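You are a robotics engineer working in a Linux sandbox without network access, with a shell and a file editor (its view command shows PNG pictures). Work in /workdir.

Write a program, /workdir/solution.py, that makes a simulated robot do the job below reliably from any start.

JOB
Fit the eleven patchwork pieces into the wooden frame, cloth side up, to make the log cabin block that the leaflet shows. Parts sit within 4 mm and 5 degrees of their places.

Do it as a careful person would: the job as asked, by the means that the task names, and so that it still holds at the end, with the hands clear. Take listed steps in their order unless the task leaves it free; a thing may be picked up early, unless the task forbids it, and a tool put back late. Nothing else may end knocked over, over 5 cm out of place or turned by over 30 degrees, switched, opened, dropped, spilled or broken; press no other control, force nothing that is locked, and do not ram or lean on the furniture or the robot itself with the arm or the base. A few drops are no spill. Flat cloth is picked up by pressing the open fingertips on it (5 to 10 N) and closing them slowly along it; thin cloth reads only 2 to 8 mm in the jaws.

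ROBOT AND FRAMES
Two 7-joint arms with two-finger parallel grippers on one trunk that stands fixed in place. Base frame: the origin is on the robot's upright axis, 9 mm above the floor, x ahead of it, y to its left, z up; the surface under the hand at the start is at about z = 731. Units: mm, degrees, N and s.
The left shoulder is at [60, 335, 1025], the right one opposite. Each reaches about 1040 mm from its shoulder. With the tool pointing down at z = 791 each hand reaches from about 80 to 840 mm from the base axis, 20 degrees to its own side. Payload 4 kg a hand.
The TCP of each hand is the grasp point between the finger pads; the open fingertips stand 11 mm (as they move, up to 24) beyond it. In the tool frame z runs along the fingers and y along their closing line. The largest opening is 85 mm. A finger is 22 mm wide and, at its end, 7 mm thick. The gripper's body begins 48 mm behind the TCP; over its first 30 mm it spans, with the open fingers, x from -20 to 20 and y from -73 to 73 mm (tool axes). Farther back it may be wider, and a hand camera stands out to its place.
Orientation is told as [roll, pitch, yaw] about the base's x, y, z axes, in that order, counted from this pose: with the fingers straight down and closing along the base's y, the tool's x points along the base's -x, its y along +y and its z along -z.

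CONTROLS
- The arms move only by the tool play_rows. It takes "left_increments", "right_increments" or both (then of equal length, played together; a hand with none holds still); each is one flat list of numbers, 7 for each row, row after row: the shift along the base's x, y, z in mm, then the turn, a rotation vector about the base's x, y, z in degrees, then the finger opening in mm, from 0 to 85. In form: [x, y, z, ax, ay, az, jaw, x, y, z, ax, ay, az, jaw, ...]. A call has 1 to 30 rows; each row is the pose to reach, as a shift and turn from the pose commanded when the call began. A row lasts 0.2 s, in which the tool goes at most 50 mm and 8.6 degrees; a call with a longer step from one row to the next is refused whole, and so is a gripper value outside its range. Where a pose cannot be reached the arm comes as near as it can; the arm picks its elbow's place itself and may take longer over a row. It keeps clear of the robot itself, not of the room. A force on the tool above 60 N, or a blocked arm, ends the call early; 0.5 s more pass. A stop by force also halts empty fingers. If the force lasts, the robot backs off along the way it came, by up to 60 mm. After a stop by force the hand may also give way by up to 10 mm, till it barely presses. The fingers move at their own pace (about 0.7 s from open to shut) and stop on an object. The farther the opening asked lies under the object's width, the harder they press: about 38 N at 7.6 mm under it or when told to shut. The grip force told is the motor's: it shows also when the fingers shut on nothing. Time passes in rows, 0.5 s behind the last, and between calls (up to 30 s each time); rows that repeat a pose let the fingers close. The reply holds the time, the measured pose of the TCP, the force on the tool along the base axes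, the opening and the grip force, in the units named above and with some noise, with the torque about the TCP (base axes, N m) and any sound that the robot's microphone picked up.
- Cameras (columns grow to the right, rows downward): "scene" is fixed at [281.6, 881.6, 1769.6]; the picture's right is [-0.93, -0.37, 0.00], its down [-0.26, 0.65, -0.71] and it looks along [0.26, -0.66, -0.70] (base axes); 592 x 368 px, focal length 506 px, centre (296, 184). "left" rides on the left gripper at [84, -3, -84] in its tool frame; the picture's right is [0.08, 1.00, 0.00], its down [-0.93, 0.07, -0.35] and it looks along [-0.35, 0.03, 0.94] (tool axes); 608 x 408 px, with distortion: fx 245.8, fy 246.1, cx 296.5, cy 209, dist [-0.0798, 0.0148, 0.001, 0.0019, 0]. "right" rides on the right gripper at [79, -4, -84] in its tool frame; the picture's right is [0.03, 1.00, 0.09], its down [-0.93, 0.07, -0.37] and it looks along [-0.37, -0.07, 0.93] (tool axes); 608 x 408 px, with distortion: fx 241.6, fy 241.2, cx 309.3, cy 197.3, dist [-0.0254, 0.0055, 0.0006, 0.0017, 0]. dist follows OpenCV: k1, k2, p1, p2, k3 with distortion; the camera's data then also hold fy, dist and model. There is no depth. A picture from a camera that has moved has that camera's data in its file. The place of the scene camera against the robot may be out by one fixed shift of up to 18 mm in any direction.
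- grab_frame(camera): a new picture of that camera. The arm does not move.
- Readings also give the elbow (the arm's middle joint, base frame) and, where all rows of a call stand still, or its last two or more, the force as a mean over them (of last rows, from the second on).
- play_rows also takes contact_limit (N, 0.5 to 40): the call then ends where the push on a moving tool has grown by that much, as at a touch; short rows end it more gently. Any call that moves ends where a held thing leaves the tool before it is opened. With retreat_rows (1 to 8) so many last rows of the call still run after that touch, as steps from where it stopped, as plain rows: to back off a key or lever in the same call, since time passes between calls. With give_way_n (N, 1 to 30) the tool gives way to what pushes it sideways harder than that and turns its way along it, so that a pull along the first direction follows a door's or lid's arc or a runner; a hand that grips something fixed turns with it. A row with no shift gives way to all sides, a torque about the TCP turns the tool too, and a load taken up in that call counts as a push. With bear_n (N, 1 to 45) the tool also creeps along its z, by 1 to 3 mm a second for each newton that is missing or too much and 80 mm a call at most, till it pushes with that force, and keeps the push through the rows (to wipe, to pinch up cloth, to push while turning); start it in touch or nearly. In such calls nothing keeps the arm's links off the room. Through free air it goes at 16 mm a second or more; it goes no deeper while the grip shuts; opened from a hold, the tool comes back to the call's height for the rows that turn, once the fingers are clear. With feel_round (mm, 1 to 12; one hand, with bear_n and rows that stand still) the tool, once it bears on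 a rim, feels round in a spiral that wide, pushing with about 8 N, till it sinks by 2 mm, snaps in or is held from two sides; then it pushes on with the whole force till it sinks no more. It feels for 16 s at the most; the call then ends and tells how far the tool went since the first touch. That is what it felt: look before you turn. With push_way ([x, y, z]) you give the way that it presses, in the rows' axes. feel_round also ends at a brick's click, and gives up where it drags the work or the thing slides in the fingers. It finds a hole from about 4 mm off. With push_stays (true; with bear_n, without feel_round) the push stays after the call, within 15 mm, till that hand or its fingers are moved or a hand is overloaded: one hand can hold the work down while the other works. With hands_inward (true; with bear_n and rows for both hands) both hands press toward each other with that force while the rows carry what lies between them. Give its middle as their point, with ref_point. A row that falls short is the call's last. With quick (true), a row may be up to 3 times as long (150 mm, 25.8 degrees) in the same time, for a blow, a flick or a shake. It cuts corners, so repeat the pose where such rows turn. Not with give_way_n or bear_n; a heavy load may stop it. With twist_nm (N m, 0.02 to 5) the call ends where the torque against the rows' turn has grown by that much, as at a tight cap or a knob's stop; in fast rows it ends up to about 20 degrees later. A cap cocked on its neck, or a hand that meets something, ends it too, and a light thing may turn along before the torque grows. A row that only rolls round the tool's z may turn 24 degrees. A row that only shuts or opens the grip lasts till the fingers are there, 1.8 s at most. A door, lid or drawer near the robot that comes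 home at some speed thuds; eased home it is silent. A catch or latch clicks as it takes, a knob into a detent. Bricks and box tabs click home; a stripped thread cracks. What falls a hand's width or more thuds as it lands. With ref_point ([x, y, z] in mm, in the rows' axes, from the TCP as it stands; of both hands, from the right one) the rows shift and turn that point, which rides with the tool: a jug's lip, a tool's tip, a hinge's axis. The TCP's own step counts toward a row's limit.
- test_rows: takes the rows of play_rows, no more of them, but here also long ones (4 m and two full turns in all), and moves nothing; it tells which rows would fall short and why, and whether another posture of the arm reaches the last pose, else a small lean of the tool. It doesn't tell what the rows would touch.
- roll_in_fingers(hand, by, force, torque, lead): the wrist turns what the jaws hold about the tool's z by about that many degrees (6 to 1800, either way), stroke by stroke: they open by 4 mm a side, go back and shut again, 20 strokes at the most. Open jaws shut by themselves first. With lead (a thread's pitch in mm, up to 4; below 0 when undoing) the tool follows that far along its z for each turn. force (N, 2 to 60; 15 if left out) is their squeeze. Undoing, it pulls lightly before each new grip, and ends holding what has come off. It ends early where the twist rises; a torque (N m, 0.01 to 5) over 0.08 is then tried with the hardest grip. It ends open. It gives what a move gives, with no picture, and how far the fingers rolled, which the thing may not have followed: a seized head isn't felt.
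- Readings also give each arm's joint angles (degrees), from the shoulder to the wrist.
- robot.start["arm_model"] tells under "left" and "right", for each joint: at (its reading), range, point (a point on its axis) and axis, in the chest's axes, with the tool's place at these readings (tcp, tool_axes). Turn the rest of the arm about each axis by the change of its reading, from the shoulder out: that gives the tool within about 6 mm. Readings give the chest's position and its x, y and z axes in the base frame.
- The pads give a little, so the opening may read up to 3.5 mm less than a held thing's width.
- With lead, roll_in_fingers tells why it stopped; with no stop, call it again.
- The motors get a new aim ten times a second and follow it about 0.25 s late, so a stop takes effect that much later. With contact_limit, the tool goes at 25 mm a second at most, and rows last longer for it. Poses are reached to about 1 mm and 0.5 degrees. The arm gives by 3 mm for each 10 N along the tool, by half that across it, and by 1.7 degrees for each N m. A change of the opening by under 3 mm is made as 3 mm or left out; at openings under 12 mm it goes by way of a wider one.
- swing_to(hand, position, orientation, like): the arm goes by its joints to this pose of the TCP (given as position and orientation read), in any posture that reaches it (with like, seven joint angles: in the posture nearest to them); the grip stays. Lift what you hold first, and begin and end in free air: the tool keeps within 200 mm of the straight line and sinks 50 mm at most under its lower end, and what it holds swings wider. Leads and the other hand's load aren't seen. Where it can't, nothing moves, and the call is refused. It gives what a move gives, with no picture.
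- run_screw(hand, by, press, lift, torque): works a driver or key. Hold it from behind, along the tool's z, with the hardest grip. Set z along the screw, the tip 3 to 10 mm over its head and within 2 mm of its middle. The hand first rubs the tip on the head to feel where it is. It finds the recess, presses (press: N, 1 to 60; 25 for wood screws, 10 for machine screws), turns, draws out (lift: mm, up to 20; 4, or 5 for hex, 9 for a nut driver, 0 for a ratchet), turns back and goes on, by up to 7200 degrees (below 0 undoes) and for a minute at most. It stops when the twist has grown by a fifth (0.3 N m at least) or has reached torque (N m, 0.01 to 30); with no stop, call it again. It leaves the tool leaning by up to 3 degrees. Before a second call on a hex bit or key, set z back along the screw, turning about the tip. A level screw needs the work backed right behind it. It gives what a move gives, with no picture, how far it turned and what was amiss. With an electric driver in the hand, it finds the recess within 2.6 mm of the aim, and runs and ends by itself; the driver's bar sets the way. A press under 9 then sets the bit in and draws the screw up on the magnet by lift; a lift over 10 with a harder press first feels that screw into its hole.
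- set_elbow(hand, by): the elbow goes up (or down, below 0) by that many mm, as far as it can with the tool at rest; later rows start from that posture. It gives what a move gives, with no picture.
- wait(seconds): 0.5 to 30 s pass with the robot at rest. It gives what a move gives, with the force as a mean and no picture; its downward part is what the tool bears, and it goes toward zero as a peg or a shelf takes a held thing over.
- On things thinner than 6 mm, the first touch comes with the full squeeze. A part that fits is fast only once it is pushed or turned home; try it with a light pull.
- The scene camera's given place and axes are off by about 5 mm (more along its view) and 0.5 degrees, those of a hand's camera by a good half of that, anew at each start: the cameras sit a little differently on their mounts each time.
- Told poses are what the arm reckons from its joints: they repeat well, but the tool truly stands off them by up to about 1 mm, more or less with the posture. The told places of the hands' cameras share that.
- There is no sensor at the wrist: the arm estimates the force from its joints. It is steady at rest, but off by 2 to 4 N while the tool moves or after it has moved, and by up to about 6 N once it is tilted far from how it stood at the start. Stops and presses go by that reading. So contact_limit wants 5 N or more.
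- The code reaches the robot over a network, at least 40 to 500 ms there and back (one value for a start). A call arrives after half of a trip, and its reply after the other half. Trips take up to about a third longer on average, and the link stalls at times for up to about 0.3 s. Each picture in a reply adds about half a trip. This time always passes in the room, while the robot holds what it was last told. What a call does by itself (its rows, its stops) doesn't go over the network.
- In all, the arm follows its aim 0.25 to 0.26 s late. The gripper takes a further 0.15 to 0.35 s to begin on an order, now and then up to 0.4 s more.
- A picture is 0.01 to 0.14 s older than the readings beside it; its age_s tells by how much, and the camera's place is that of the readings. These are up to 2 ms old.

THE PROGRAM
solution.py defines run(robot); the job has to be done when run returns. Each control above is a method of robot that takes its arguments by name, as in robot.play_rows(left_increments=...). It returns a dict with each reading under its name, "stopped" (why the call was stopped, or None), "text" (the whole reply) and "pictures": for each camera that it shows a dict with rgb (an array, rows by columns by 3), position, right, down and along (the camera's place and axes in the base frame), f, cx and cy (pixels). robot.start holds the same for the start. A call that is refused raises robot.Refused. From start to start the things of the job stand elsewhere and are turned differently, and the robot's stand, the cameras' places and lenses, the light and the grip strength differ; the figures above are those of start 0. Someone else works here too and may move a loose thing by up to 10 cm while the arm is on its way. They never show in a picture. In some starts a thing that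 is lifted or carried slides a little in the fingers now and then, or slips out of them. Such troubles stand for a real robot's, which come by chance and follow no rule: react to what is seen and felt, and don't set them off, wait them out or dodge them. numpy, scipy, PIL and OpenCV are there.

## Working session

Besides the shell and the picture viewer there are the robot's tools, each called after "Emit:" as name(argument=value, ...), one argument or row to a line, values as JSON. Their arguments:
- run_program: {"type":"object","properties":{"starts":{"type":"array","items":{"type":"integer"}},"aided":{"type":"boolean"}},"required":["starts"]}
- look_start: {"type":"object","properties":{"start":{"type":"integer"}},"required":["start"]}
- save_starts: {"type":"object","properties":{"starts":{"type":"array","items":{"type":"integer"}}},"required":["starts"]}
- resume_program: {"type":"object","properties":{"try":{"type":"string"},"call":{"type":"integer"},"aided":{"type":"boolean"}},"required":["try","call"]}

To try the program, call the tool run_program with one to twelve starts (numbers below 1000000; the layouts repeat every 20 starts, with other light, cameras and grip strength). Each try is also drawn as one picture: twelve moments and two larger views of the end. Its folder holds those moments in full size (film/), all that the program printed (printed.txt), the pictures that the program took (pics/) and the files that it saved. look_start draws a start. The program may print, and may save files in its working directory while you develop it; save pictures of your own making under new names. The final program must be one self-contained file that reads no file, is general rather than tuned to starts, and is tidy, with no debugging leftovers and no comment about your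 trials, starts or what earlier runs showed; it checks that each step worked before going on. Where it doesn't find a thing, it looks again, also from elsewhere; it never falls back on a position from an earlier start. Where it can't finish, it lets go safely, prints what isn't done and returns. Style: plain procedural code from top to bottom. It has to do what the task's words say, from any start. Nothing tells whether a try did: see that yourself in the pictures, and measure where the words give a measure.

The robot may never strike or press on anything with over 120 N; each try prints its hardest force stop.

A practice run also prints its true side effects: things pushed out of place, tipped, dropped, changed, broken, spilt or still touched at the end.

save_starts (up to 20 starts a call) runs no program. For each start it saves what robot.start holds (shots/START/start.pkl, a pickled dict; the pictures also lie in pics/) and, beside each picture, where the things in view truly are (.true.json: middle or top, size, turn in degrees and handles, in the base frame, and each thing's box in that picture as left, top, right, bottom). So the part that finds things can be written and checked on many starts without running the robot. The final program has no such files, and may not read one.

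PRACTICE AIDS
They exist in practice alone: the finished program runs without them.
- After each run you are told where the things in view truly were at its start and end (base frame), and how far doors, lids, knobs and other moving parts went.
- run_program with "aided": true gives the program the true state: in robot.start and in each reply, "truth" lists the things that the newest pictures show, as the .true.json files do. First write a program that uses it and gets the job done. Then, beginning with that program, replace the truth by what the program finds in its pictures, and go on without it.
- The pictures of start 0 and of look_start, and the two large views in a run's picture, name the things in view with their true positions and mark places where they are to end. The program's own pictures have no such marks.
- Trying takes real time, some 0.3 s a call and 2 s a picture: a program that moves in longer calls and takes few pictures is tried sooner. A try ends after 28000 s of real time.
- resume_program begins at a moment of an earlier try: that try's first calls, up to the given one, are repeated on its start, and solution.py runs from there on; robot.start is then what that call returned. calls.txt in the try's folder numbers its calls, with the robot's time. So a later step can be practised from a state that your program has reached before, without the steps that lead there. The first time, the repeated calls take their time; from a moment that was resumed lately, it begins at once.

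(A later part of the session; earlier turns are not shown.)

```bash
cd /workdir && cat dev/p4.py dev/p5.py
```

```text
# ---------------------------------------------------------------- planning

STANDOFF = 3.5          # how far from its wall a tilted piece's low end comes down
SNUG = 0.8              # how far a piece is taken past the point where it should touch


def finger_thickness(height):
    """How thick a finger is so far above its tip."""
    return float(np.interp(height, [6, 10, 26], [7, 12, 14]))


def gripper_balls(opening):
    """Rows of x, y, z and radius, in the tool's axes, that outline the fingers, the camera and the wrist."""
    tip, half = tip_reach(opening), opening / 2
    balls = [(0, 0, -90, 42), (85, 0, -97, 33), (0, 0, -150, 50), (0, 0, -230, 50), (0, 0, -WRIST, 60)]
    for side in (1, -1):
        balls += [(0, side * (half + 12), tip - 50, 18), (0, side * (half / 2 + 32), -64, 22), (55, side * 25, -180, 35)]
        for height in (0, 6, 10, 17, 26):
            across = side * (half + finger_thickness(height) * np.array([0, 0.5, 1]))
            balls += [(x, y, tip - height, 0) for x, y in product((-11, -5.5, 0, 5.5, 11), across)]
    return np.array(balls)


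def piece_balls(half):
    """The same for a piece, in its own axes."""
    along = np.linspace(-half[0], half[0], 1 + round(half[0] / 4))
    return np.array([(x, y * half[1], z * half[2], 0) for x, y, z in product(along, (-1, -0.3, 0.3, 1), (-1, 0, 1))])


def room(poses, balls, boxes):
    """The least gap between the boxes and the balls at any of the poses."""
    points = np.array([carried(pose, balls[:, :3]) for pose in poses])
    return (clearance(points, boxes) - balls[:, 3]).min()


def lowest(pose, balls):
    return (carried(pose, balls[:, :3])[:, 2] - balls[:, 3]).min()


def parked(job, hand):
    """Where a hand waits while the other one works."""
    _, y, z = carried(job.board, [490 - job.board[0, 3], SIDE[hand] * (job.leeway - 160), 170])
    return tool_pose([490, y, z], 180)


def tall_boxes(job, hand):
    """What a hand has to keep out of: the leaflet, the other hand, the clutter and the unseen room at both sides."""
    other = (parked(job, OTHER[hand]) @ shift(30, 0, -160), np.array([90.0, 80.0, 190.0]))
    sides = [(job.board @ shift(y=side * (job.leeway + 900)), np.full(3, 900.0)) for side in (1, -1)]
    return [job.leaflet, other] + job.clutter + sides


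def workable(job, hand, poses, opening):
    """Whether the hand reaches all the poses, clear of the tall things."""
    return (all(in_reach(job, hand, pose, 2.0) for pose in poses)
            and room(poses, gripper_balls(opening), tall_boxes(job, hand)) > 4)


def place_of(job, name):
    """A piece's pose in the finished block, with its y pointing outward."""
    middle, out = job.places[name]
    return job.frame @ shift(*middle * job.unit, (FLOOR + THICK / 2) * job.unit) @ turn(z=heading(out) - 90)


def free_rows(job, name):
    """How many rows, up to two, are still empty on the inner side of a piece's place."""
    fitted = [(place_of(job, other), half_sizes(job, other)) for other in job.fitted]
    for rows in (0, 1):
        cells = job.unit * np.array([(k - (LENGTH[name] - 1) / 2, -1 - rows, 0) for k in range(LENGTH[name])])
        if clearance(carried(place_of(job, name), cells), fitted).min() < 0:
            return rows
    return 2


def laying(job, hand, name, hold, roll, end):
    """The tool poses that lay a piece, held as given and rolled by so many degrees, into its place.

    The place is only 2 mm longer than the piece. So one end dips in first, away from its wall, and
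    slides up to that wall; then the other end has all the play as it comes down. The poses are:
    dipped, touching, level, down. It is set down a finger's width inward of its place; where there
    is no room for that, a corner dips in first, and the fingers stay above the other pieces.
    """
    place, half, slack = place_of(job, name), half_sizes(job, name), (INNER - 3) * job.unit
    side = np.sign(-arm_line(job, hand, place @ hold) @ place[:3, 1])
    dip, over = 3.6 + 0.3 * LENGTH[name], 2.6 + 0.7 * LENGTH[name]
    walled, fingers = free_rows(job, name) == 0, gripper_balls(job.unit)
    gap = 13.0 if free_rows(job, name) == 1 else 18.0

    def wall(x, y):
        beyond = carried(inverse(job.frame) @ place, [x * (half[0] + 8), y * (half[1] + 8), 0])
        return job.unit * (RIM - FLOOR if np.abs(beyond[:2]).max() > INNER * job.unit else THICK)

    def pose(back, height, pitch, bank):
        across = slack + SNUG - back if walled else -side * gap
        corner = shift(end * (half[0] + slack + SNUG - back), side * (half[1] + across), height + dip - half[2])
        return (place @ corner @ turn(y=end * pitch) @ turn(x=-side * bank)
                @ shift(-end * half[0], -side * half[1], half[2] - dip) @ hold)

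    height = wall(end, 0) - dip
    pitch = np.degrees(np.arcsin(max(wall(-end, 0) + over - height, 0) / (2 * half[0])))
    bank = np.degrees(np.arcsin((wall(0, -side) + over - height) / (2 * half[1]))) if walled else 0
    poses = [pose(back, height, pitch, max(roll, bank)) for back in (STANDOFF + SNUG, 0)] + [pose(0, height, 0, roll)]
    ground = place[2, 3] + (half[2] if walled else -half[2])
    return poses + [shift(z=-min(height, lowest(poses[-1], fingers) - ground - 1.2)) @ poses[-1]]


def layings(job, hand, name, hold, roll):
    """The workable ways to lay a piece that is held as given."""
    quarters = range(0, 360, 90 if LENGTH[name] == 1 and free_rows(job, name) == 0 else 180)
    ways = [laying(job, hand, name, turn(z=quarter) @ hold, roll, end) for quarter, end in product(quarters, (1, -1))]
    return [poses for poses in ways if workable(job, hand, [shift(z=25) @ poses[0]] + poses, job.unit)]


def hold_of(half, offset, pitch, roll, depth):
    """The tool's pose in a piece's axes when it holds it across, with the pads' lowest corner so deep."""
    middle = depth - 11 * abs(np.sin(np.radians(pitch))) - half[1] * abs(np.sin(np.radians(roll)))
    return (shift(offset, 0, half[2] - middle) @ turn(x=roll) @ turn(y=pitch) @ DOWN
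            @ shift(z=-tip_reach(2 * half[1])))


def grasps(job, name, piece, rolls, depths):
    """The grasps of a piece that are in reach, each with its cost. The fingers' room is not checked yet."""
    half, found = piece.half, []
    count = int((half[0] - 11) / 9)
    offsets = np.linspace(-1, 1, 2 * count + 1) * (half[0] - 12) * (count > 0)
    quarters = range(0, 360, 90 if half[0] == half[1] else 180)
    for offset, pitch, roll, depth in product(offsets, range(-48, 49, 8), rolls, depths):
        hold = hold_of(half, offset, pitch, roll, depth)
        for hand in HANDS:
            near_end = carried(inverse(hold @ job.mount[hand]), half * [-1, 0, 1])
            astray = max(0.0, -SIDE[hand] * carried(inverse(job.board), piece.pose[:3, 3])[1])
            cost = ((pitch / 16) ** 2 + (offset / 30) ** 2 + (roll / 4) ** 2 + (max(depths) - depth) / 1.5
                    + 4 * (near_end[1] < -0.52 * near_end[2]) + (astray / 120) ** 2)
            for quarter in quarters:
                tool = piece.pose @ turn(z=quarter) @ hold
                if in_reach(job, hand, tool, 4.0):
                    found.append(SimpleNamespace(hand=hand, quarter=quarter, hold=hold, roll=roll, tool=tool, cost=cost))
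    return found


def approach(piece, grasp, height):
    """The tool's pose so far above a grasp, on the way that keeps the piece between the pads."""
    way = (piece.pose @ turn(z=grasp.quarter) @ turn(x=grasp.roll))[:3, 2]
    return shift(*way * height) @ piece.pose @ turn(z=grasp.quarter) @ grasp.hold


def best_grasp(job, name, piece, candidates, further_cost):
    """The cheapest of the grasps for which there is room and a way to go on, with its opening; or None."""
    near = [(pose, half) for pose, half in fixed_boxes(job) + piece_boxes(job, name)
            if clearance(piece.pose[:3, 3], [(pose, half)]) < piece.half[0] + 110]
    best = None
    for grasp in sorted(candidates, key=lambda grasp: grasp.cost):
        if best and grasp.cost >= best.cost:
            break
        poses = [approach(piece, grasp, height) for height in (0, 6, 40)]
        width = 2 * piece.half[1] + 2 * piece.half[2] * abs(np.sin(np.radians(grasp.roll)))
        if room(poses[:1], gripper_balls(width), near) < 1.0:
            continue
        for margin, cost in ((10, 0), (7, 1), (4.5, 3), (2.5, 8)):
            grasp.opening = width + 2 * margin
            if (grasp.opening <= 85 and room(poses[:2], gripper_balls(grasp.opening), near) > 1.5
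                    and workable(job, grasp.hand, poses[::2], grasp.opening)):
                cramped = max(0.0, 20 - room(poses, gripper_balls(grasp.opening), tall_boxes(job, grasp.hand)))
                grasp.cost += cost + cramped / 8 + further_cost(grasp)
                if grasp.cost < (best.cost if best else np.inf):
                    best = grasp
                break
    return best


BANKS = range(0, 15, 2)


def direct_grasp(job, name, piece):
    """The best grasp with which a piece can go straight into its place, or None."""
    rows = free_rows(job, name)

    def laying_cost(grasp):
        for roll in BANKS:
            if layings(job, grasp.hand, name, grasp.hold, roll):
                return (roll / (4 if rows == 2 else 1.5)) ** 2
        return np.inf

    depths = [2 * piece.half[2] - 4.5, 8.5, 6.5] if rows == 2 else [6.5]
    return best_grasp(job, name, piece, grasps(job, name, piece, [0], depths), laying_cost)


def any_grasp(job, name, piece):
    """The best grasp with which a piece can be lifted at all, or None."""
    depths = 2 * piece.half[2] - np.array([3.5, 6.5, 9.5])
    return best_grasp(job, name, piece, grasps(job, name, piece, (0, 5, -5, 10, -10), depths), lambda grasp: 0.0)


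def poking(job, hand, point, yaw, onward=(0.0, 0.0, 0.0)):
    """The pose of the shut fingers with their tips on a point, as upright as lets them go onward from there."""
    outward = (point - job.shoulder[hand]) * [1, 1, 0]
    spare = 12 + max(0.0, outward @ onward / np.linalg.norm(outward))
    pose = leaned_into_reach(job, hand, tool_pose(point + [0, 0, tip_reach(0)], yaw), spare, point)
    return shift(z=point[2] - lowest(pose, gripper_balls(0))) @ pose


def spin_to(job, hand, pose):
    """How far the wrist has to turn for a pose."""
    return abs(winding(job, hand, pose) - present_winding(job, hand))


def by_least_spin(job, hand, poses):
    return sorted(poses, key=lambda pose: spin_to(job, hand, pose))


def fingertips(height):
    """Points on the edges of the shut fingers, up to so far above their tips, in the tool's axes."""
    return np.array([(x, y * finger_thickness(up), tip_reach(0) - up)
                     for x, y, up in product(np.linspace(-11, 11, 9), (-1, 0, 1), np.arange(0, height + 0.1, 0.5))])


def pushing(job, hand, name, piece, along, distance):
    """Where the shut fingers begin and end to push a piece so far along its y, at a spot along it; or None.

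    Only their last few mm are upright: higher up, their backs would press the piece down.
    """
    way, edge = piece.pose[:3, 1], carried(piece.pose, [along, -piece.half[1], piece.half[2]])
    point, boxes = edge - 10 * way - [0, 0, 5.3], fixed_boxes(job) + piece_boxes(job, name)
    poses = [poking(job, hand, point, heading(way) + quarter, distance * way) for quarter in (90, -90)]
    for pose in by_least_spin(job, hand, poses):
        tips = carried(pose, fingertips(6))
        if tips[:, 2].min() < point[2] + 0.5:
            touch = edge @ way - (tips[tips[:, 2] < edge[2]] @ way).max()
            for spare in (3.5, 2.7, 2.0, 1.4):
                start, end = shift(*way * (touch - spare)) @ pose, shift(*way * (touch + distance)) @ pose
                if (room([start, end], gripper_balls(0), boxes) > spare - 1
                        and workable(job, hand, [shift(z=30) @ start, start, end], 0)):
                    return start, end
    return None


def dragging(job, name, piece, way):
    """The hand and the pose in which its shut fingers press on a piece's top to draw it along; or None."""
    top, boxes = carried(piece.pose, [0, 0, piece.half[2]]), frame_boxes(job) + piece_boxes(job, name)
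    for hand in sorted(HANDS, key=lambda hand: np.linalg.norm(top - job.shoulder[hand])):
        onward = way * (way @ (top - job.shoulder[hand]) > 0) + [14, 0, 0]
        poses = [poking(job, hand, top, heading(piece.pose[:3, 0]) + quarter, onward) for quarter in range(0, 360, 90)]
        for pose in by_least_spin(job, hand, poses[::2]) + poses[1::2]:
            tips = carried(pose, fingertips(0))
            over = (tips - top) @ piece.pose[:3, 2]
            start = shift(*top - tips[over < over.min() + 1].mean(0)) @ pose
            stations = [start, shift(*way) @ start, shift(z=30) @ start]
            if (np.linalg.norm(lean_and_yaw(start)[0]) < 36 and workable(job, hand, stations, 0)
                    and room(stations, gripper_balls(0), boxes) > -1):
                return hand, start
    return None


def best_slide(job, name, piece):
    """The best stroke that draws a piece, which is hard to grasp where it lies, toward a better spot; or None."""
    others, best = frame_boxes(job)[1:] + piece_boxes(job, name) + [job.leaflet] + job.clutter, None
    balls, ground = piece_balls(piece.half), fixed_boxes(job) + piece_boxes(job, name)
    squeeze = min(4.0, room([piece.pose], balls, others) - 1.5)
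    for angle in range(0, 360, 45):
        way, pose = turn(z=heading(piece.pose[:3, 0]) + angle)[:3, 0], piece.pose
        longest = min(60.0, 2 * piece.half[1 if angle % 180 else 0])
        for distance in range(15, 181, 15):
            ahead = shift(*way * 15) @ pose
            pose, stroke = settled(ahead, piece.half, ground), way * min(1.25 * distance + 10, longest)
            blocked = room([ahead], balls, others) < squeeze or (ahead[2, 2] > 0.9999 and (pose - ahead)[2, 3] > 1)
            astray = (np.abs(carried(inverse(job.board), pose[:3, 3])) - BOARD)[:2].max() > 70
            press = None if blocked or astray else dragging(job, name, piece, stroke)
            if not press or (best and distance / 30 > best.cost):
                break
            grasp = any_grasp(job, name, SimpleNamespace(pose=pose, half=piece.half))
            cost = distance / 30 + 3 * (pose[2, 2] < 0.999) + (grasp.cost if grasp else np.inf)
            if cost < (best.cost if best else np.inf):
                best = SimpleNamespace(press=press, stroke=stroke, cost=cost)
    return best


def free_spot(job, name):
    """The tool pose that sets the held piece down where it lies level and free and is easy to take again."""
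    hand, half, hold = job.held.hand, job.held.half, job.held.hold
    others = frame_boxes(job)[1:] + piece_boxes(job, name) + [job.leaflet] + job.clutter
    balls, spots = piece_balls(half), []
    for x, y, yaw in product(range(-200, 101, 25), range(-350, 351, 25), range(0, 180, 30)):
        pose = job.board @ shift(x, y) @ turn(z=yaw)
        ground = heights(carried(pose, CORNERS * (half + 8)), fixed_boxes(job))
        in_frame = ground[0] > job.board[2, 3] + 2
        if np.ptp(ground) > 0.1 or (in_frame and name != next_piece(job)):
            continue
        pose[2, 3] = ground[0] + half[2]
        free = room([pose], balls, others)
        if free > 8:
            cost = 150 / min(free, 40) + max(0, pose[0, 3] - 640) / 50 + abs(pose[1, 3]) / 150 + 3 * in_frame
            spots.append((cost + np.linalg.norm((pose - job.aim[hand])[:2, 3]) / 200 + 2 * (x < -BOARD[0]), pose))
    fallback = None
    for _, pose in sorted(spots, key=lambda spot: spot[0])[:80]:
        for tool in by_least_spin(job, hand, [pose @ hold, pose @ turn(z=180) @ hold]):
            if workable(job, hand, [tool, shift(z=50) @ tool], 85) and room([tool], gripper_balls(50), others) > 4:
                if name != next_piece(job) or direct_grasp(job, name, SimpleNamespace(pose=pose, half=half)):
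                    return tool
                fallback = tool if fallback is None else fallback
    if fallback is None:
        raise Stuck(f"there is no free spot for the {name} piece")
    return fallback


def next_piece(job):
    return next((name for name in job.places if name not in job.fitted), None)


def in_the_way(job):
    """A piece that lies over the inside of the frame before its turn, if there is one."""
    for name, piece in job.pieces.items():
        spots = carried(inverse(job.frame) @ piece.pose, piece_balls(piece.half)[:, :3])
        if name not in job.fitted + [next_piece(job)] and np.abs(spots[:, :2]).max(1).min() < INNER * job.unit:
            return name
    return None


# ------------------------------------------------------------ getting about

def hand_balls(job, hand, jaw=None):
    """The outline of a hand with what it holds, both as it is and with the opening that it is about to take."""
    balls = gripper_balls(job.reading[hand + "_opening"])
    if job.held and job.held.hand == hand:
        load = piece_balls(job.held.half)
        load[:, :3] = carried(inverse(job.held.hold), load[:, :3])
        balls = np.vstack([balls, load])
    return np.vstack([balls, gripper_balls(jaw)]) if jaw is not None else balls


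def raised(job, pose, balls):
    """The pose, lifted if need be so that the balls pass over all the low things."""
    ceiling = max([job.board[2, 3] + 24] + [carried(pose, CORNERS * half)[:, 2].max() for pose, half in piece_boxes(job)])
    return shift(z=max(0.0, ceiling + 12 - lowest(pose, balls))) @ pose


def route(job, hand, goal, jaw=None):
    """Poses, one a row, that lead over the low things and round the tall ones to the goal."""
    balls, boxes = hand_balls(job, hand, jaw), tall_boxes(job, hand)
    ends = [raised(job, pose, balls) for pose in (job.aim[hand], goal)]
    home = np.append(carried(job.board, [-130, 110 * SIDE[hand], 0])[:2], 0)
    wanted, best = min(15.0, room(ends, balls, boxes) - 1), (-np.inf, [])
    for part in (0, 0.2, 0.4, 0.7, 1):
        first, last = (shift(*part * (home - pose[:3, 3] * [1, 1, 0])) @ pose for pose in ends)
        wound = present_winding(job, hand) + wrapped(winding(job, hand, first) - winding(job, hand, ends[0]))
        stations = [first] + [raised(job, pose, balls) for pose in sweep(job, hand, first, wound, last)] + [ends[1]]
        free = room(stations, balls, boxes) - 20 * (not (6 < wound < 354 and 6 < winding(job, hand, last) < 354))
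        if free > best[0]:
            best = free, stations
        if free > wanted:
            break
    note(job, 'tight route', best[0], wanted) if best[0] < min(4, wanted) else None  # DBG
    if best[0] < min(0.0, wanted - 3):
        raise Stuck(f"there is no free way for the {hand} hand")
    poses = [job.aim[hand]]
    for station in [ends[0]] + best[1] + [goal]:
        if not np.allclose(station, poses[-1], atol=0.003):
            poses += straight(poses[-1], station, 20.0 if station is goal or station is ends[0] else 42.0, 8.0)
    return poses[1:] + [goal]


def rows_with_elbow_in(job, hand, poses):
    """How many of the poses can be gone through before the elbow swings out toward the unseen room."""
    for count, (pose, elbow) in enumerate(zip(poses, elbow_track(job, hand, poses))):
        outward = SIDE[hand] * turn(z=heading(arm_line(job, hand, pose)))[:3, 1]
        wide = SIDE[hand] * carried(inverse(job.board), elbow)[1] > job.leeway - 95
        if wide and (elbow - job.shoulder[hand]) @ outward > 65:
            return count
    return len(poses)


def tuck_elbow(job, hand):
    """Raise the elbow to its highest place, where it stands out least."""
    line, upper_arm = arm_line(job, hand, job.aim[hand]), job.reading[hand + "_elbow"] - job.shoulder[hand]
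    line /= np.linalg.norm(line)
    spoke = upper_arm - (upper_arm @ line) * line
    lacking = np.linalg.norm(spoke) * np.hypot(*line[:2]) - spoke[2]
    if lacking > 1:
        job.reading = job.robot.set_elbow(hand=hand, by=float(lacking + 10))


def go(job, hand, goal, jaw=None):
    """Take a hand to a pose in free air, with a second try if it merely falls short."""
    for _ in range(2):
        poses, arrived, least = route(job, hand, goal, jaw), True, 0
        while poses and arrived:
            count = max(least, rows_with_elbow_in(job, hand, poses))
            arrived, poses, least = play(job, hand, poses[:count], jaw), poses[count:], 1
            if poses and arrived:
                tuck_elbow(job, hand)
        if arrived:
            return
        if job.reading["stopped"]:
            break
    raise Stuck(f"the {hand} hand did not arrive ({job.reading['stopped'] or 'it fell short'})")


def travel(job, hand, goal, jaw=None):
    """The same, with the other hand taken out of its way first."""
    other = OTHER[hand]
    if np.linalg.norm((job.aim[other] - parked(job, other))[:3, 3]) > 25:
        go(job, other, parked(job, other))
    go(job, hand, goal, jaw)


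def rise(job, hand, height):
    """Go straight up, out of touch with anything."""
    move(job, hand, shift(z=8) @ job.aim[hand], shift(z=height) @ job.aim[hand], step=16)


def look_at(job, hand, target, distance, yaws, lean=0):
    """Take a picture of a point, with the tool at whichever of the yaws is the handiest."""
    options = []
    for yaw, more, farther in product(yaws, (0, 12, 24), (0, 60)):
        pose = viewpoint(job, hand, np.asarray(target, float), distance + farther, yaw, lean + more)
        if workable(job, hand, [pose], 85) and room([pose], hand_balls(job, hand), tall_boxes(job, hand)) > 15:
            options.append((spin_to(job, hand, pose) / 8 + np.linalg.norm(lean_and_yaw(pose)[0]) + farther / 3, pose))
    if not options:
        return []
    travel(job, hand, min(options, key=lambda option: option[0])[1], None if job.held else 85)
    return [look(job, hand)]


def look_aslant(job, hand, target, distance, wound, lean=0):
    """The same with the tool turned about so far outward from the arm's direction."""
    yaw = heading(np.asarray(target) - job.shoulder[hand]) + SIDE[hand] * wound
    return look_at(job, hand, target, distance, [yaw], lean) or look_at(
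        job, hand, target, distance, yaw + np.array([-40, -20, 20, 40]), lean)


def nearer_hand(job, point):
    return min(HANDS, key=lambda hand: np.linalg.norm(point - job.shoulder[hand]))


def feel(job, hand, point, above=9.0):
    """Lower the shut fingers gently on a point. Gives the height of what they meet, or None."""
    yaws = lean_and_yaw(job.aim[hand])[1] + np.arange(0, 360, 30)
    for pose in by_least_spin(job, hand, [poking(job, hand, point, yaw) for yaw in yaws]):
        if workable(job, hand, [pose, shift(z=30) @ pose], 0):
            travel(job, hand, shift(z=above) @ pose, 0)
            height = None
            for _ in range(3):
                if move(job, hand, shift(z=-above) @ pose, step=2, contact_limit=6):
                    height = None
                    break
                height, last = lowest(measured(job, hand), gripper_balls(0)), height
                if height < point[2] + 2 or (last and last - height < 1):
                    break
            rise(job, hand, 30)
            return height
    return None
```

```bash
cd /workdir && cat dev/p6.py dev/p8.py dev/dbg.py dev/build.py
```

```text
# ---------------------------------------------------------- finding things

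def begin(robot):
    """All that is known of the job. Until the board is found, it is taken to lie straight ahead."""
    job = SimpleNamespace(
        robot=robot, reading=robot.start, aim={}, jaw={}, shoulder={}, mount={}, fix={}, grey={}, felt={},
        unit=32.0, pieces={}, places={}, fitted=[], clutter=[], held=None, views=[])
    for hand in HANDS:
        job.aim[hand] = measured(job, hand)
        job.jaw[hand] = min(85.0, robot.start[hand + "_opening"])
        job.shoulder[hand] = np.array([60.0, 335.0 * SIDE[hand], robot.start["chest position"][2]])
        picture = robot.start["pictures"].get(hand) or robot.grab_frame(camera=hand)["pictures"][hand]
        job.mount[hand] = inverse(job.aim[hand]) @ camera_pose(picture)
        job.fix[hand] = np.eye(4)
        job.views.append(make_view(job, hand, picture, job.jaw[hand]))
        job.grey[hand] = grey_tone(job.views[-1])
    assume_board(job, shift(660, 0, TABLE_GUESS + 2 * BOARD[2]), 110)
    return job


def assume_board(job, pose, beyond):
    """Take the board to lie here. The arms keep within so far beyond its ends, and off where the leaflet may stand."""
    job.board, job.leeway = pose, BOARD[1] + beyond
    job.leaflet = (pose @ shift(BOARD[0] + 10) @ turn(y=-62) @ shift(150, 0, -20), np.array([160.0, 290.0, 20.0]))


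def first_sight(job, hands):
    """Find the empty frame and the board roughly, from high up."""
    for (x, y), hand in product(((650, 30), (600, 180), (740, 0), (520, 0)), hands):
        job.views += look_aslant(job, hand, [x, y * SIDE[hand], job.board[2, 3]], 390, 25)
        job.frame, job.unit, job.fix = search_frame(job, job.views, job.board[2, 3]), 32.0, dict.fromkeys(HANDS, np.eye(4))
        if job.frame is not None and calibrate(job, job.views, (14, 8, 4, 3)) > 0.45:
            assume_board(job, job.frame, 200)
            return
    raise Stuck("the frame was not found")


def survey(job, hand):
    """Pictures of the hand's side of the board."""
    spots = ((0, 200, 100), (80, 290, 25), (-50, 290, 25))
    return [view for x, y, wound in spots
            for view in look_aslant(job, hand, carried(job.board, [x, y * SIDE[hand], 0]), 310, wound)]


def get_bearings(job):
    """Find the frame, learn from it how the cameras truly sit, read the leaflet and find the pieces."""
    hands = sorted(HANDS, key=lambda hand: abs(job.aim[hand][1, 3]))
    first_sight(job, hands)
    views, of_leaflet = job.views[2:], []
    for hand in hands:
        for wound, distance, lean in ((25, 200, 20), (25, 250, 0), (110, 240, 0), (195, 250, 0)):
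            views += look_aslant(job, hand, job.frame[:3, 3], distance, wound, lean)
        views += survey(job, hand)
        of_leaflet += look_aslant(job, hand, carried(job.board, [220, -110, 50]), 260, 25, 40)
    quality = calibrate(job, job.views[:2] + views, (10, 6, 3, 2))
    if quality < 0.55:
        raise Stuck("the pictures of the frame do not agree")
    floor = feel(job, hands[1], carried(job.frame, [-40, 40 * SIDE[hands[1]], FLOOR * job.unit]), 14)
    if floor is None or abs(floor - job.frame[2, 3] - FLOOR * job.unit) > 4:
        raise Stuck("the frame's floor is not where it was seen")
    job.felt = {hands[1]: floor}
    calibrate(job, views, (3, 2))
    job.first_frame = job.frame
    find_board(job, views, job.frame)
    for y, hand in product((-60, 80, -180, 0), hands[::-1]):
        if read_leaflet(job, of_leaflet):
            break
        of_leaflet += look_aslant(job, hand, carried(job.board, [230, y, 70]), 240, 25, 45)
    else:
        raise Stuck("the leaflet could not be read")
    search_pieces(job, list(CLOTHS), views, job.board, 300, 540)
    find_clutter(job, views)
    note(job, 'bearings', quality, job.unit, job.frame[:3, 3], 'missing', missing(job), dbg_clutter(job))  # DBG
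    look_for(job, views, job.board, 300, 540)


def fit_frame(job, views, guess, far=6.0):
    """The frame's pose near a guess, by its outer walls; None if the views do not show it there."""
    pose, boxes = guess, [(pose, half + 1) for pose, half in piece_boxes(job)]
    if job.held:
        boxes.append((views[-1].tool @ inverse(job.held.hold), job.held.half + 2))
    for reach in (far, 2.5):
        span = np.ceil(reach * views[-1].focal[0] / (views[-1].told[2, 3] - guess[2, 3])) + 2
        profiles = frame_profiles(job, views, pose, span, False, boxes)
        pose = snapped(job, voted(job, pose, profiles, level_steps(reach, 0.4 * reach)), profiles, LEVEL)
    clear = support(job, pose, profiles)[1]
    job.why = (len(clear), clear.mean() if len(clear) else 0)  # DBG
    return pose if len(clear) > 12 and clear.mean() > 0.6 else None


def move_frame(job, pose):
    """Note the frame's new pose; what is fitted has gone with it."""
    for name in job.fitted:
        job.pieces[name].pose = pose @ inverse(job.frame) @ job.pieces[name].pose
    job.frame = pose


def find_frame(job, hand):
    """Look at the frame, which is loose, and note where it is now. Gives the picture."""
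    guess = job.frame
    for attempt in range(4):
        views = look_at(job, hand, guess[:3, 3], 280, heading(guess[:3, 0]) + np.arange(0, 360, 30) + 15 * attempt)
        pose = fit_frame(job, views, guess, 6.0 if guess is job.frame else 14.0) if views else None
        if pose is not None:
            move_frame(job, pose)
            return views
        note(job, 'frame lost', job.why)  # DBG
        views += look_aslant(job, hand, job.frame[:3, 3], 400, 25 + 60 * attempt)
        found = search_frame(job, views, job.frame[2, 3])
        guess = job.frame if found is None else found
    raise Stuck("the frame is no longer to be seen")


def missing(job):
    return [name for name in CLOTHS if name not in job.pieces]


def examine(job, hand, name, piece, looks=1):
    """Look closely at where a piece should be, from more sides if one leaves doubt. Gives what is found there."""
    views, found = [], piece
    for count, angle in enumerate((90, 35, 145)):
        yaws = heading(piece.pose[:3, 0]) + angle + np.add.outer([0, 180], [0, -20, 20]).ravel()
        views += look_at(job, hand, piece.pose[:3, 3], 200, yaws, 12 * count)
        found = fit_piece(job, name, views, piece.pose, 14.0)
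        sure = found.conviction > 0.8
        if len(views) >= (looks if sure and found.level else 2) and (sure or found.conviction < 0.3):
            break
    return found, views


def look_for(job, views, area, half_x, half_y):
    """Search an area for the missing pieces, lying low or high, and go to look at what is doubtful."""
    doubtful = []
    for height in (0, -2 * BOARD[2], 10, 21):
        if views and missing(job):
            doubtful += search_pieces(job, missing(job), views, area @ shift(z=height), half_x, half_y)
    visited = []
    for name, piece in sorted(doubtful, key=lambda entry: -entry[1].conviction):
        spot = piece.pose[:3, 3]
        earlier = [np.linalg.norm(spot - other) for whose, other in visited if whose == name]
        if unclaimed(job, name, piece) and len(earlier) < 2 and min(earlier, default=np.inf) > 20:
            visited.append((name, spot))
            piece = examine(job, nearer_hand(job, spot), name, piece, 2)[0]
            note(job, 'doubtful', name, piece.pose[:3, 3], piece.conviction, dbg_true(job, name))  # DBG
            if piece.conviction > SURE - 0.05 and unclaimed(job, name, piece):
                job.pieces[name] = piece


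def take_stock(job):
    """Find the frame, the board and all the loose pieces afresh."""
    views = find_frame(job, nearer_hand(job, job.frame[:3, 3]))
    for hand in HANDS:
        views += survey(job, hand)
    find_board(job, views, job.board)
    job.pieces = {name: job.pieces[name] for name in job.fitted}
    look_for(job, views, job.board, 300, 540)


def find_missing(job):
    """Go over the board and the table round it until the next piece has been found."""
    spots = [(0, 270, 330, 25), (0, 0, 330, 25), (-150, 120, 260, 60), (130, 130, 260, 100),
             (120, 380, 260, 100), (-130, 380, 260, 60), (-220, 250, 380, 25), (0, 480, 380, 60)]
    for (x, y, distance, wound), hand in product(spots, HANDS):
        if next_piece(job) in job.pieces:
            return
        area = job.board @ shift(x, y * SIDE[hand])
        look_for(job, look_aslant(job, hand, area[:3, 3], distance, wound), area, 0.7 * distance, 0.8 * distance)
    if next_piece(job) not in job.pieces:
        raise Stuck(f"the {next_piece(job)} piece was not found")


def sight(job, hand, name):
    """Make sure of where a piece lies just now. If it is gone, look round about. Tells whether it was there."""
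    last = job.pieces[name]
    piece, views = examine(job, hand, name, last)
    note(job, 'sight', name, hand, piece.conviction, (piece.pose - last.pose)[:3, 3], piece.level, dbg_true(job, name)) if piece.conviction < .8 else None  # DBG
    if piece.conviction > SURE - 0.1:
        job.pieces[name] = piece
        return True
    dump(job, 'sight', name=name, views=views, last=last)  # DBG
    del job.pieces[name]
    area = shift(*last.pose[:2, 3], job.board[2, 3])
    look_for(job, views + look_at(job, hand, area[:3, 3], 330, range(0, 360, 30)), area, 220, 220)
    return False


# ------------------------------------------------------------------ the job

def work_on(job, attempt):
    """One more attempt at what is due."""
    if job.held:
        set_aside(job)
    if not job.places:
        get_bearings(job)
        return
    if attempt % 5 == 0:
        take_stock(job)
    find_missing(job)
    advance(job, in_the_way(job) or next_piece(job), attempt % 3 != 1)


def put_down(job):
    """Lower what is held right where it is, until it touches, and let go."""
    hand = job.held.hand
    depth = lowest(job.aim[hand], hand_balls(job, hand)) - job.board[2, 3] + 2 * BOARD[2]
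    move(job, hand, shift(z=-depth) @ job.aim[hand], step=4, contact_limit=6)
    release(job, 10)


def attempted(job, step, *arguments):
    """Carry out a step; if it cannot be done, say why."""
    try:
        step(job, *arguments)
    except (Stuck, job.robot.Refused) as trouble:
        print(f"Trouble: {trouble}")


def run(robot):
    robot = Spy(robot)  # DBG
    job, attempts = begin(robot), {}
    while len(job.fitted) < len(CLOTHS):
        due = next_piece(job)
        attempts[due] = attempts.get(due, 0) + 1
        if attempts[due] > (16 if due else 3):
            break
        attempted(job, work_on, attempts[due])
    for step in (set_aside, put_down):
        if job.held:
            attempted(job, step)
    for hand in HANDS:
        attempted(job, go, hand, parked(job, hand))
    dump(job, 'end')  # DBG
    left_out = [name for name in CLOTHS if name not in job.fitted]
    print("Not fitted: " + ", ".join(left_out) if left_out else "All eleven pieces are fitted.")


import pickle  # DBG
np.set_printoptions(precision=1, suppress=True, linewidth=200)  # DBG
def note(job, *words): print(f"[{job.reading['time']:.0f}]", *[round(float(w), 2) if isinstance(w, (float, np.floating)) else w for w in words])  # DBG
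class Spy:
    def __init__(s, r): s.r = r; s.start = r.start; s.Refused = r.Refused; s.T = {}; s.n = 0; s.trail = []
    def __getattr__(s, k):
        def f(**a):
            r = getattr(s.r, k)(**a); s.n += 1
            for t in r.get('truth') or []:
                k0 = t['name'].split()[0] if 'reel' not in t['name'] else t['name']
                if k0 in ('pattern', 'log', 'tomato') and k0 in s.T and s.T[k0]['centre'] != t['centre']: print('MOVED', k0, s.trail[-1][0], t['centre'])
                s.T[k0] = t
            return r
        return f
def dump(job, tag, **more):
    state = {k: v for k, v in vars(job).items() if k not in ('robot', 'views', 'dbg')}
    pickle.dump(dict(job=SimpleNamespace(**state), T=job.robot.T, trail=job.robot.trail if tag == 'end' else None, call=job.robot.n, **more), open(f"d{job.reading['time']:04.0f}_{tag}.pkl", 'wb'))
def dbg_held(job, tag, seen, sure):
    e = job.held.hold @ seen; t = job.robot.T.get(job.held.name)
    true = carried(job.held.hold @ inverse(measured(job, job.held.hand)), t['centre']) if t else ''
    if tag != 'picked' or sure < .7 or np.abs(e[:3, 3]).max() > 3: note(job, '  ', tag, job.held.name, sure, e[:3, 3], turn_vector(e), 'true', true)
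def dbg_truth(job, name):
    T = job.robot.T
    if name not in T or 'wooden' not in T: return ''
    return np.r_[carried(inverse(place_of(job, name)), T[name]['centre']), T[name]['tilt'], np.array(T['wooden']['centre'][:2]) - job.frame[:2, 3]]
def dbg_true(job, name):
    t = job.robot.T.get(name)
    return ('true', t['centre'], t['yaw'], t['tilt']) if t else ''
def dbg_clutter(job):
    t = job.robot.T.get('pattern')
    if not t: return len(job.clutter)
    return 'binder out by', round(float(clearance(carried(shift(*t['centre']) @ turn(z=t['yaw']), CORNERS * t['size'] / 2 * [1, 1, .5])[np.argsort(carried(turn(z=t['yaw']), CORNERS * t['size'])[:, 0])[:4]], job.clutter).max()))
import sys,glob
parts=[open(p).read() for p in sorted(glob.glob('/workdir/dev/p[0-9].py'))]
if len(sys.argv)>1 and sys.argv[1]=='final':
    s=''.join(l for l in ''.join(parts).splitlines(True) if '# DBG' not in l)
else:
    s=''.join(parts)+open('/workdir/dev/dbg.py').read()+''.join('\n\n'+open(p).read() for p in sys.argv[1:])
open('/workdir/solution.py','w').write(s); compile(s,'s','exec'); print(len(s.splitlines()),'lines')
```

```bash
cd /workdir && cat dev/p7.py
```

```text
# --------------------------------------------------------- handling pieces

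def fine_print(view):
    """The small marks in a picture, without its light and shade."""
    light = tones(view.rgb)[..., 0]
    marks = cv2.GaussianBlur(light, (0, 0), 1.2) - cv2.GaussianBlur(light, (0, 0), 3.5)
    return marks / np.sqrt(cv2.GaussianBlur(marks ** 2, (0, 0), 6.0) + 1e-4)


def slide_in_fingers(job, view):
    """How the held piece has slid since it was gripped, in its own axes, and how well its print matches then."""
    held = job.held
    eye = SimpleNamespace(**{**vars(view), "told": held.first_hold @ job.mount[held.hand]})
    spots = plane_grid(shift(z=held.half[2]), *held.half[:2] - 2.5, 1.2).reshape(-1, 3)
    pixels = project(job, eye, spots)
    spots = spots[((pixels > 12) & (pixels < np.array(view.rgb.shape[1::-1]) - 25)).all(1)]
    before, now = sampled(fine_print(held.view), project(job, eye, spots)), fine_print(view)

    def slid(step):
        return shift(*step[:3]) @ turn(y=np.degrees(step[3] / (held.half[0] + 20)))

    def match(step):
        after = sampled(now, project(job, eye, carried(slid(step), spots)))
        return np.corrcoef(before, after)[0, 1] - np.abs(step) @ [0.02, 0.02, 0.005, 0.02]

    steps = [np.array([x, 0, z, tip]) for x, z, tip in product(range(-3, 4), range(-9, 2), range(-4, 5))]
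    tries = [minimize(lambda step: -match(step), step, method="Nelder-Mead",
                      options={"initial_simplex": step + 0.5 * np.eye(5, 4), "xatol": 0.05, "fatol": 0.002})
             for step in sorted(steps, key=match)[-4:]]
    best = min(tries, key=lambda found: found.fun)
    return slid(best.x), -best.fun


def pick(job, name, grasp):
    """Take a piece up. Tells whether the hand has it."""
    hand, piece = grasp.hand, job.pieces[name]
    travel(job, hand, approach(piece, grasp, 40), grasp.opening)
    view, boxes = look(job, hand), piece_boxes(job, name) + frame_boxes(job)[1:]
    clear = support(job, piece.pose, piece_profiles(job, name, [view], piece.pose, piece.half, 7, boxes), 6.0)[1]
    matches = colour_matches(job, name, [view], piece.pose, piece.half, boxes)
    if (len(clear) > 3 and clear.mean() < 0.5) or min(matches, default=1) < 0.2:
        note(job, 'not there any more', name, clear.mean(), np.array(matches), dbg_true(job, name))  # DBG
        dump(job, 'hover', name=name, views=[view])  # DBG
        return False
    move(job, hand, approach(piece, grasp, 17), step=12)
    if not move(job, hand, grasp.tool, step=3.5, contact_limit=7):
        note(job, 'stopped going down', name, (measured(job, hand) - grasp.tool)[:3, 3])  # DBG
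        rise(job, hand, 40)
        return False
    width = 2 * piece.half[1]
    play(job, hand, [job.aim[hand]] * 2, width - 12)
    if abs(job.reading[hand + "_opening"] - width) > 4.5:
        note(job, 'bad opening', name, job.reading[hand + "_opening"])  # DBG
        play(job, hand, [job.aim[hand]], grasp.opening)
        rise(job, hand, 40)
        return False
    # The jaws centre the piece between them, so only what the hand is off along it and upward remains.
    off = (inverse(piece.pose @ turn(z=grasp.quarter)) @ measured(job, hand) - grasp.hold)[:3, 3]
    hold = shift(off[0], 0, off[2]) @ grasp.hold
    job.held = SimpleNamespace(hand=hand, name=name, half=piece.half, hold=hold, first_hold=hold, view=look(job, hand))
    del job.pieces[name]
    job.held.truth = job.robot.T.get(name)  # DBG
    rise(job, hand, 38)
    return True


def check_hold(job):
    """Note how the piece sits in the fingers now. Gives the picture, and how far it slid since the last look."""
    held = job.held
    view, corners = look(job, held.hand), CORNERS * held.half
    slide, match = slide_in_fingers(job, view)
    note(job, 'slid', held.name, slide[:3, 3], turn_vector(slide)[1], match) if match < .5 or np.abs(slide[:2, 3]).max() > 1 or slide[2, 3] < -5.5 else None  # DBG
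    dump(job, 'held', views=[view]) if match < .5 else None  # DBG
    if match < 0.3:
        return view, np.inf
    before, held.hold = held.hold, inverse(slide) @ held.first_hold
    return view, np.abs(carried(before @ inverse(held.hold), corners) - corners).max()


def part_with(job):
    """Note the held piece where it should come to lie from here. Gives how it was held."""
    held, job.held = job.held, None
    pose = settled(measured(job, held.hand) @ inverse(held.hold), held.half, fixed_boxes(job) + piece_boxes(job))
    job.pieces[held.name] = SimpleNamespace(pose=pose, half=held.half, conviction=0.0, level=pose[2, 2] > 0.9999)
    return held


def release(job, wider):
    """Open the fingers by so much and draw them up."""
    held = part_with(job)
    play(job, held.hand, [job.aim[held.hand]] * 2, 2 * held.half[1] + wider)
    rise(job, held.hand, 30)


def set_aside(job):
    """Set the held piece down on a free spot."""
    hand, tool = job.held.hand, free_spot(job, job.held.name)
    note(job, 'set aside', job.held.name, (inverse(job.board) @ tool)[:3, 3])  # DBG
    travel(job, hand, shift(z=16) @ tool)
    spot = tool @ inverse(job.held.hold)
    check_hold(job)
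    move(job, hand, spot @ job.held.hold, step=3, contact_limit=6)
    release(job, 14)


def push(job, hand, start, end):
    """Lower the shut fingers at the start and take them to the end."""
    travel(job, hand, shift(z=15) @ start, 0)
    down = move(job, hand, start, step=3, contact_limit=6)
    done = down and move(job, hand, end, step=4, contact_limit=12)
    note(job, 'push stopped', down, (measured(job, hand) - (end if down else start))[:3, 3]) if not done else None  # DBG
    back = (start - end)[:3, 3] * 2.5 / np.linalg.norm((start - end)[:3, 3]) * down
    away = shift(*back) @ job.aim[hand]
    move(job, hand, away, shift(z=8) @ away, shift(z=25) @ away, step=17)


def drag(job, name, hand, start, stroke):
    """Press the shut fingers lightly on a piece's top and draw it along. It lags behind them a little."""
    piece = job.pieces[name]
    travel(job, hand, shift(z=12) @ start, 0)
    if not move(job, hand, shift(z=-8) @ start, step=2, contact_limit=5):
        move(job, hand, shift(*stroke) @ job.aim[hand], step=4, bear_n=7, push_way=[0, 0, -1])
        piece.pose = settled(shift(*0.8 * stroke) @ piece.pose, piece.half, fixed_boxes(job) + piece_boxes(job, name))
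    job.quiet = True  # DBG
    rise(job, hand, 45)
    job.quiet = False  # DBG


def frame_in_place(job, view):
    """Whether a picture taken low over the frame, with a piece in hand, has the frame where it was noted."""
    boxes = [(pose, half + 2) for pose, half in piece_boxes(job) + [(view.tool @ inverse(job.held.hold), job.held.half)]]
    clear = support(job, job.frame, frame_profiles(job, [view], job.frame, 5, False, boxes), 4.0)[1]
    return len(clear) >= 4 and clear.mean() > 0.7


def best_laying(job):
    """Of the ways to lay the held piece, one with little roll and spin that nudges the frame toward where it began."""
    held = job.held
    place = place_of(job, held.name)
    drift = (place - job.first_frame @ inverse(job.frame) @ place)[:3, 3]
    for roll in BANKS:
        ways = layings(job, held.hand, held.name, held.hold, roll)
        if ways:
            return min(ways, key=lambda poses: spin_to(job, held.hand, poses[0]) / 30
                       + np.sign(drift @ (poses[1] - poses[0])[:3, 3]))
    return None


def lay(job):
    """Carry the held piece over the frame and lay it in. Tells whether it went in; if not, it is still held."""
    hand, poses = job.held.hand, best_laying(job)
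    for _ in range(3):
        if poses is None:
            return False
        travel(job, hand, raised(job, poses[0], hand_balls(job, hand)))
        view, slid = check_hold(job)
        if slid > 10:
            return False
        if not frame_in_place(job, view):
            before = job.frame
            find_frame(job, hand)
            slid = np.inf if np.abs(job.frame - before).max() > 2 else slid
        poses = best_laying(job)
        if slid < 3 and poses is not None:
            break
    else:
        return False
    dipped, touching, level, down = poses
    travel(job, hand, shift(z=10) @ dipped)
    if not move(job, hand, dipped, dipped, touching, touching, level, down, step=2.5, swing=2.0, contact_limit=7):
        note(job, 'laying stopped', job.held.name, str(job.reading['stopped'])[:17], job.reading[hand + '_wrist_force'], (measured(job, hand) - down)[:3, 3])  # DBG
        if measured(job, hand)[2, 3] > down[2, 3] + 3:
            rise(job, hand, 30)
            return False
    release(job, 7)
    return True


def offset_from_place(job, name, piece):
    """How far a piece is off its place: along it, outward, upward (mm) and turned (degrees)."""
    off = inverse(place_of(job, name)) @ piece.pose
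    return np.append(off[:3, 3], wrapped(heading(off[:3, 0]), 90 if LENGTH[name] == 1 else 180))


def seat(job, hand, name):
    """Push a piece that lies on the frame's floor out against its neighbour, by the end that lags."""
    off = offset_from_place(job, name, job.pieces[name])
    piece = SimpleNamespace(pose=place_of(job, name) @ shift(*off[:2]) @ turn(z=off[3]), half=half_sizes(job, name))
    along = -np.sign(off[3]) * (abs(off[3]) > 2) * (piece.half[0] - piece.half[1]) / 2
    for hand in (hand, OTHER[hand]) if free_rows(job, name) else ():
        poses = pushing(job, hand, name, piece, along, (INNER - 3) * job.unit + SNUG - off[1] - along * np.radians(off[3]))
        if poses:
            push(job, hand, *poses)
            job.pieces[name].pose = place_of(job, name)
            return
    note(job, 'no push for', name) if free_rows(job, name) else None  # DBG


def confirm(job, hand, name):
    """Feel whether a piece is down in the frame, and see whether it is in its place. If so it counts as fitted."""
    top = carried(place_of(job, name), [0, 0, THICK * job.unit / 2])
    height = feel(job, hand, top, 14)
    views = find_frame(job, hand)
    for other in list(job.fitted):
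        matches = colour_matches(job, other, views, place_of(job, other), half_sizes(job, other), ())
        if matches and np.mean(matches) < 0.3:
            note(job, 'no longer fitted', other, matches)  # DBG
            job.fitted.remove(other)
    fits = [fit_from(job, name, views, place_of(job, name) @ shift(y=y), half_sizes(job, name), 7.0) for y in (0, -14)]
    piece = max(fits, key=lambda fit: fit.conviction)
    off = offset_from_place(job, name, piece)
    note(job, 'confirm', name, None if height is None else height - top[2], piece.conviction, off, dbg_truth(job, name)) if not height or abs(height - top[2]) > 1.6 or piece.conviction < .6 or np.abs(off).max() > 2.5 else None  # DBG
    if height and abs(height - top[2]) < 2.5 and piece.conviction > 0.4 and (np.abs(off) < [3, 3, 99, 4]).all():
        piece.pose, piece.level = place_of(job, name) @ shift(*off[:2]), True
        job.pieces[name] = piece
        job.fitted.append(name)
    else:  # DBG
        dump(job, 'confirm', name=name, views=views)  # DBG


def correct(job, name):
    """Ease a piece home that lies nearly in its place. Tells whether it was near enough for that."""
    piece, place = job.pieces[name], place_of(job, name)
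    off, hand = offset_from_place(job, name, piece), nearer_hand(job, place[:3, 3])
    stroke = (place - piece.pose)[:3, 3] * [1.3, 1.3, 0]
    press = dragging(job, name, piece, stroke)
    if off[2] < 2.5 and abs(off[0]) < 4 and abs(off[1]) < job.unit and abs(off[3]) < 12:
        seat(job, hand, name)
    elif press and np.hypot(*off[:2]) < job.unit / 2 and abs(off[3]) < 5:
        drag(job, name, *press, stroke)
    else:
        return False
    note(job, 'corrected', name, off)  # DBG
    confirm(job, hand, name)
    return True


def relocate(job, name):
    """Bring a piece to where it lies level and free: lift it there, or draw it toward where it can be lifted."""
    piece = job.pieces[name]
    grasp = any_grasp(job, name, piece)
    slide = best_slide(job, name, piece) if not grasp or grasp.cost > 13 else None
    note(job, 'indirect', name, 'grasp', grasp and (grasp.hand, grasp.roll, round(grasp.cost)), 'slide', slide and (slide.press[0], round(slide.cost), slide.stroke[:2]))  # DBG
    if slide and (not grasp or slide.cost + 8 < grasp.cost):
        drag(job, name, *slide.press, slide.stroke)
    elif not grasp:
        raise Stuck(f"the {name} piece cannot be reached")
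    elif pick(job, name, grasp):
        set_aside(job)


def advance(job, name, may_correct):
    """Take the next step with a piece: into its place if that can be done, or else toward where it can."""
    piece, due = job.pieces[name], name == next_piece(job)
    grasp = direct_grasp(job, name, piece) if due and piece.level else None
    if not sight(job, grasp.hand if grasp else nearer_hand(job, piece.pose[:3, 3]), name):
        return
    if due and may_correct and correct(job, name):
        return
    piece = job.pieces[name]
    grasp = direct_grasp(job, name, piece) if due and piece.level else None
    note(job, 'direct', name, grasp.hand, grasp.cost, grasp.hold[:3, 3], grasp.opening) if grasp and grasp.cost > 8 else None  # DBG
    if not grasp:
        relocate(job, name)
    elif pick(job, name, grasp):
        if lay(job):
            seat(job, grasp.hand, name)
            confirm(job, grasp.hand, name)
        else:
            set_aside(job)
```

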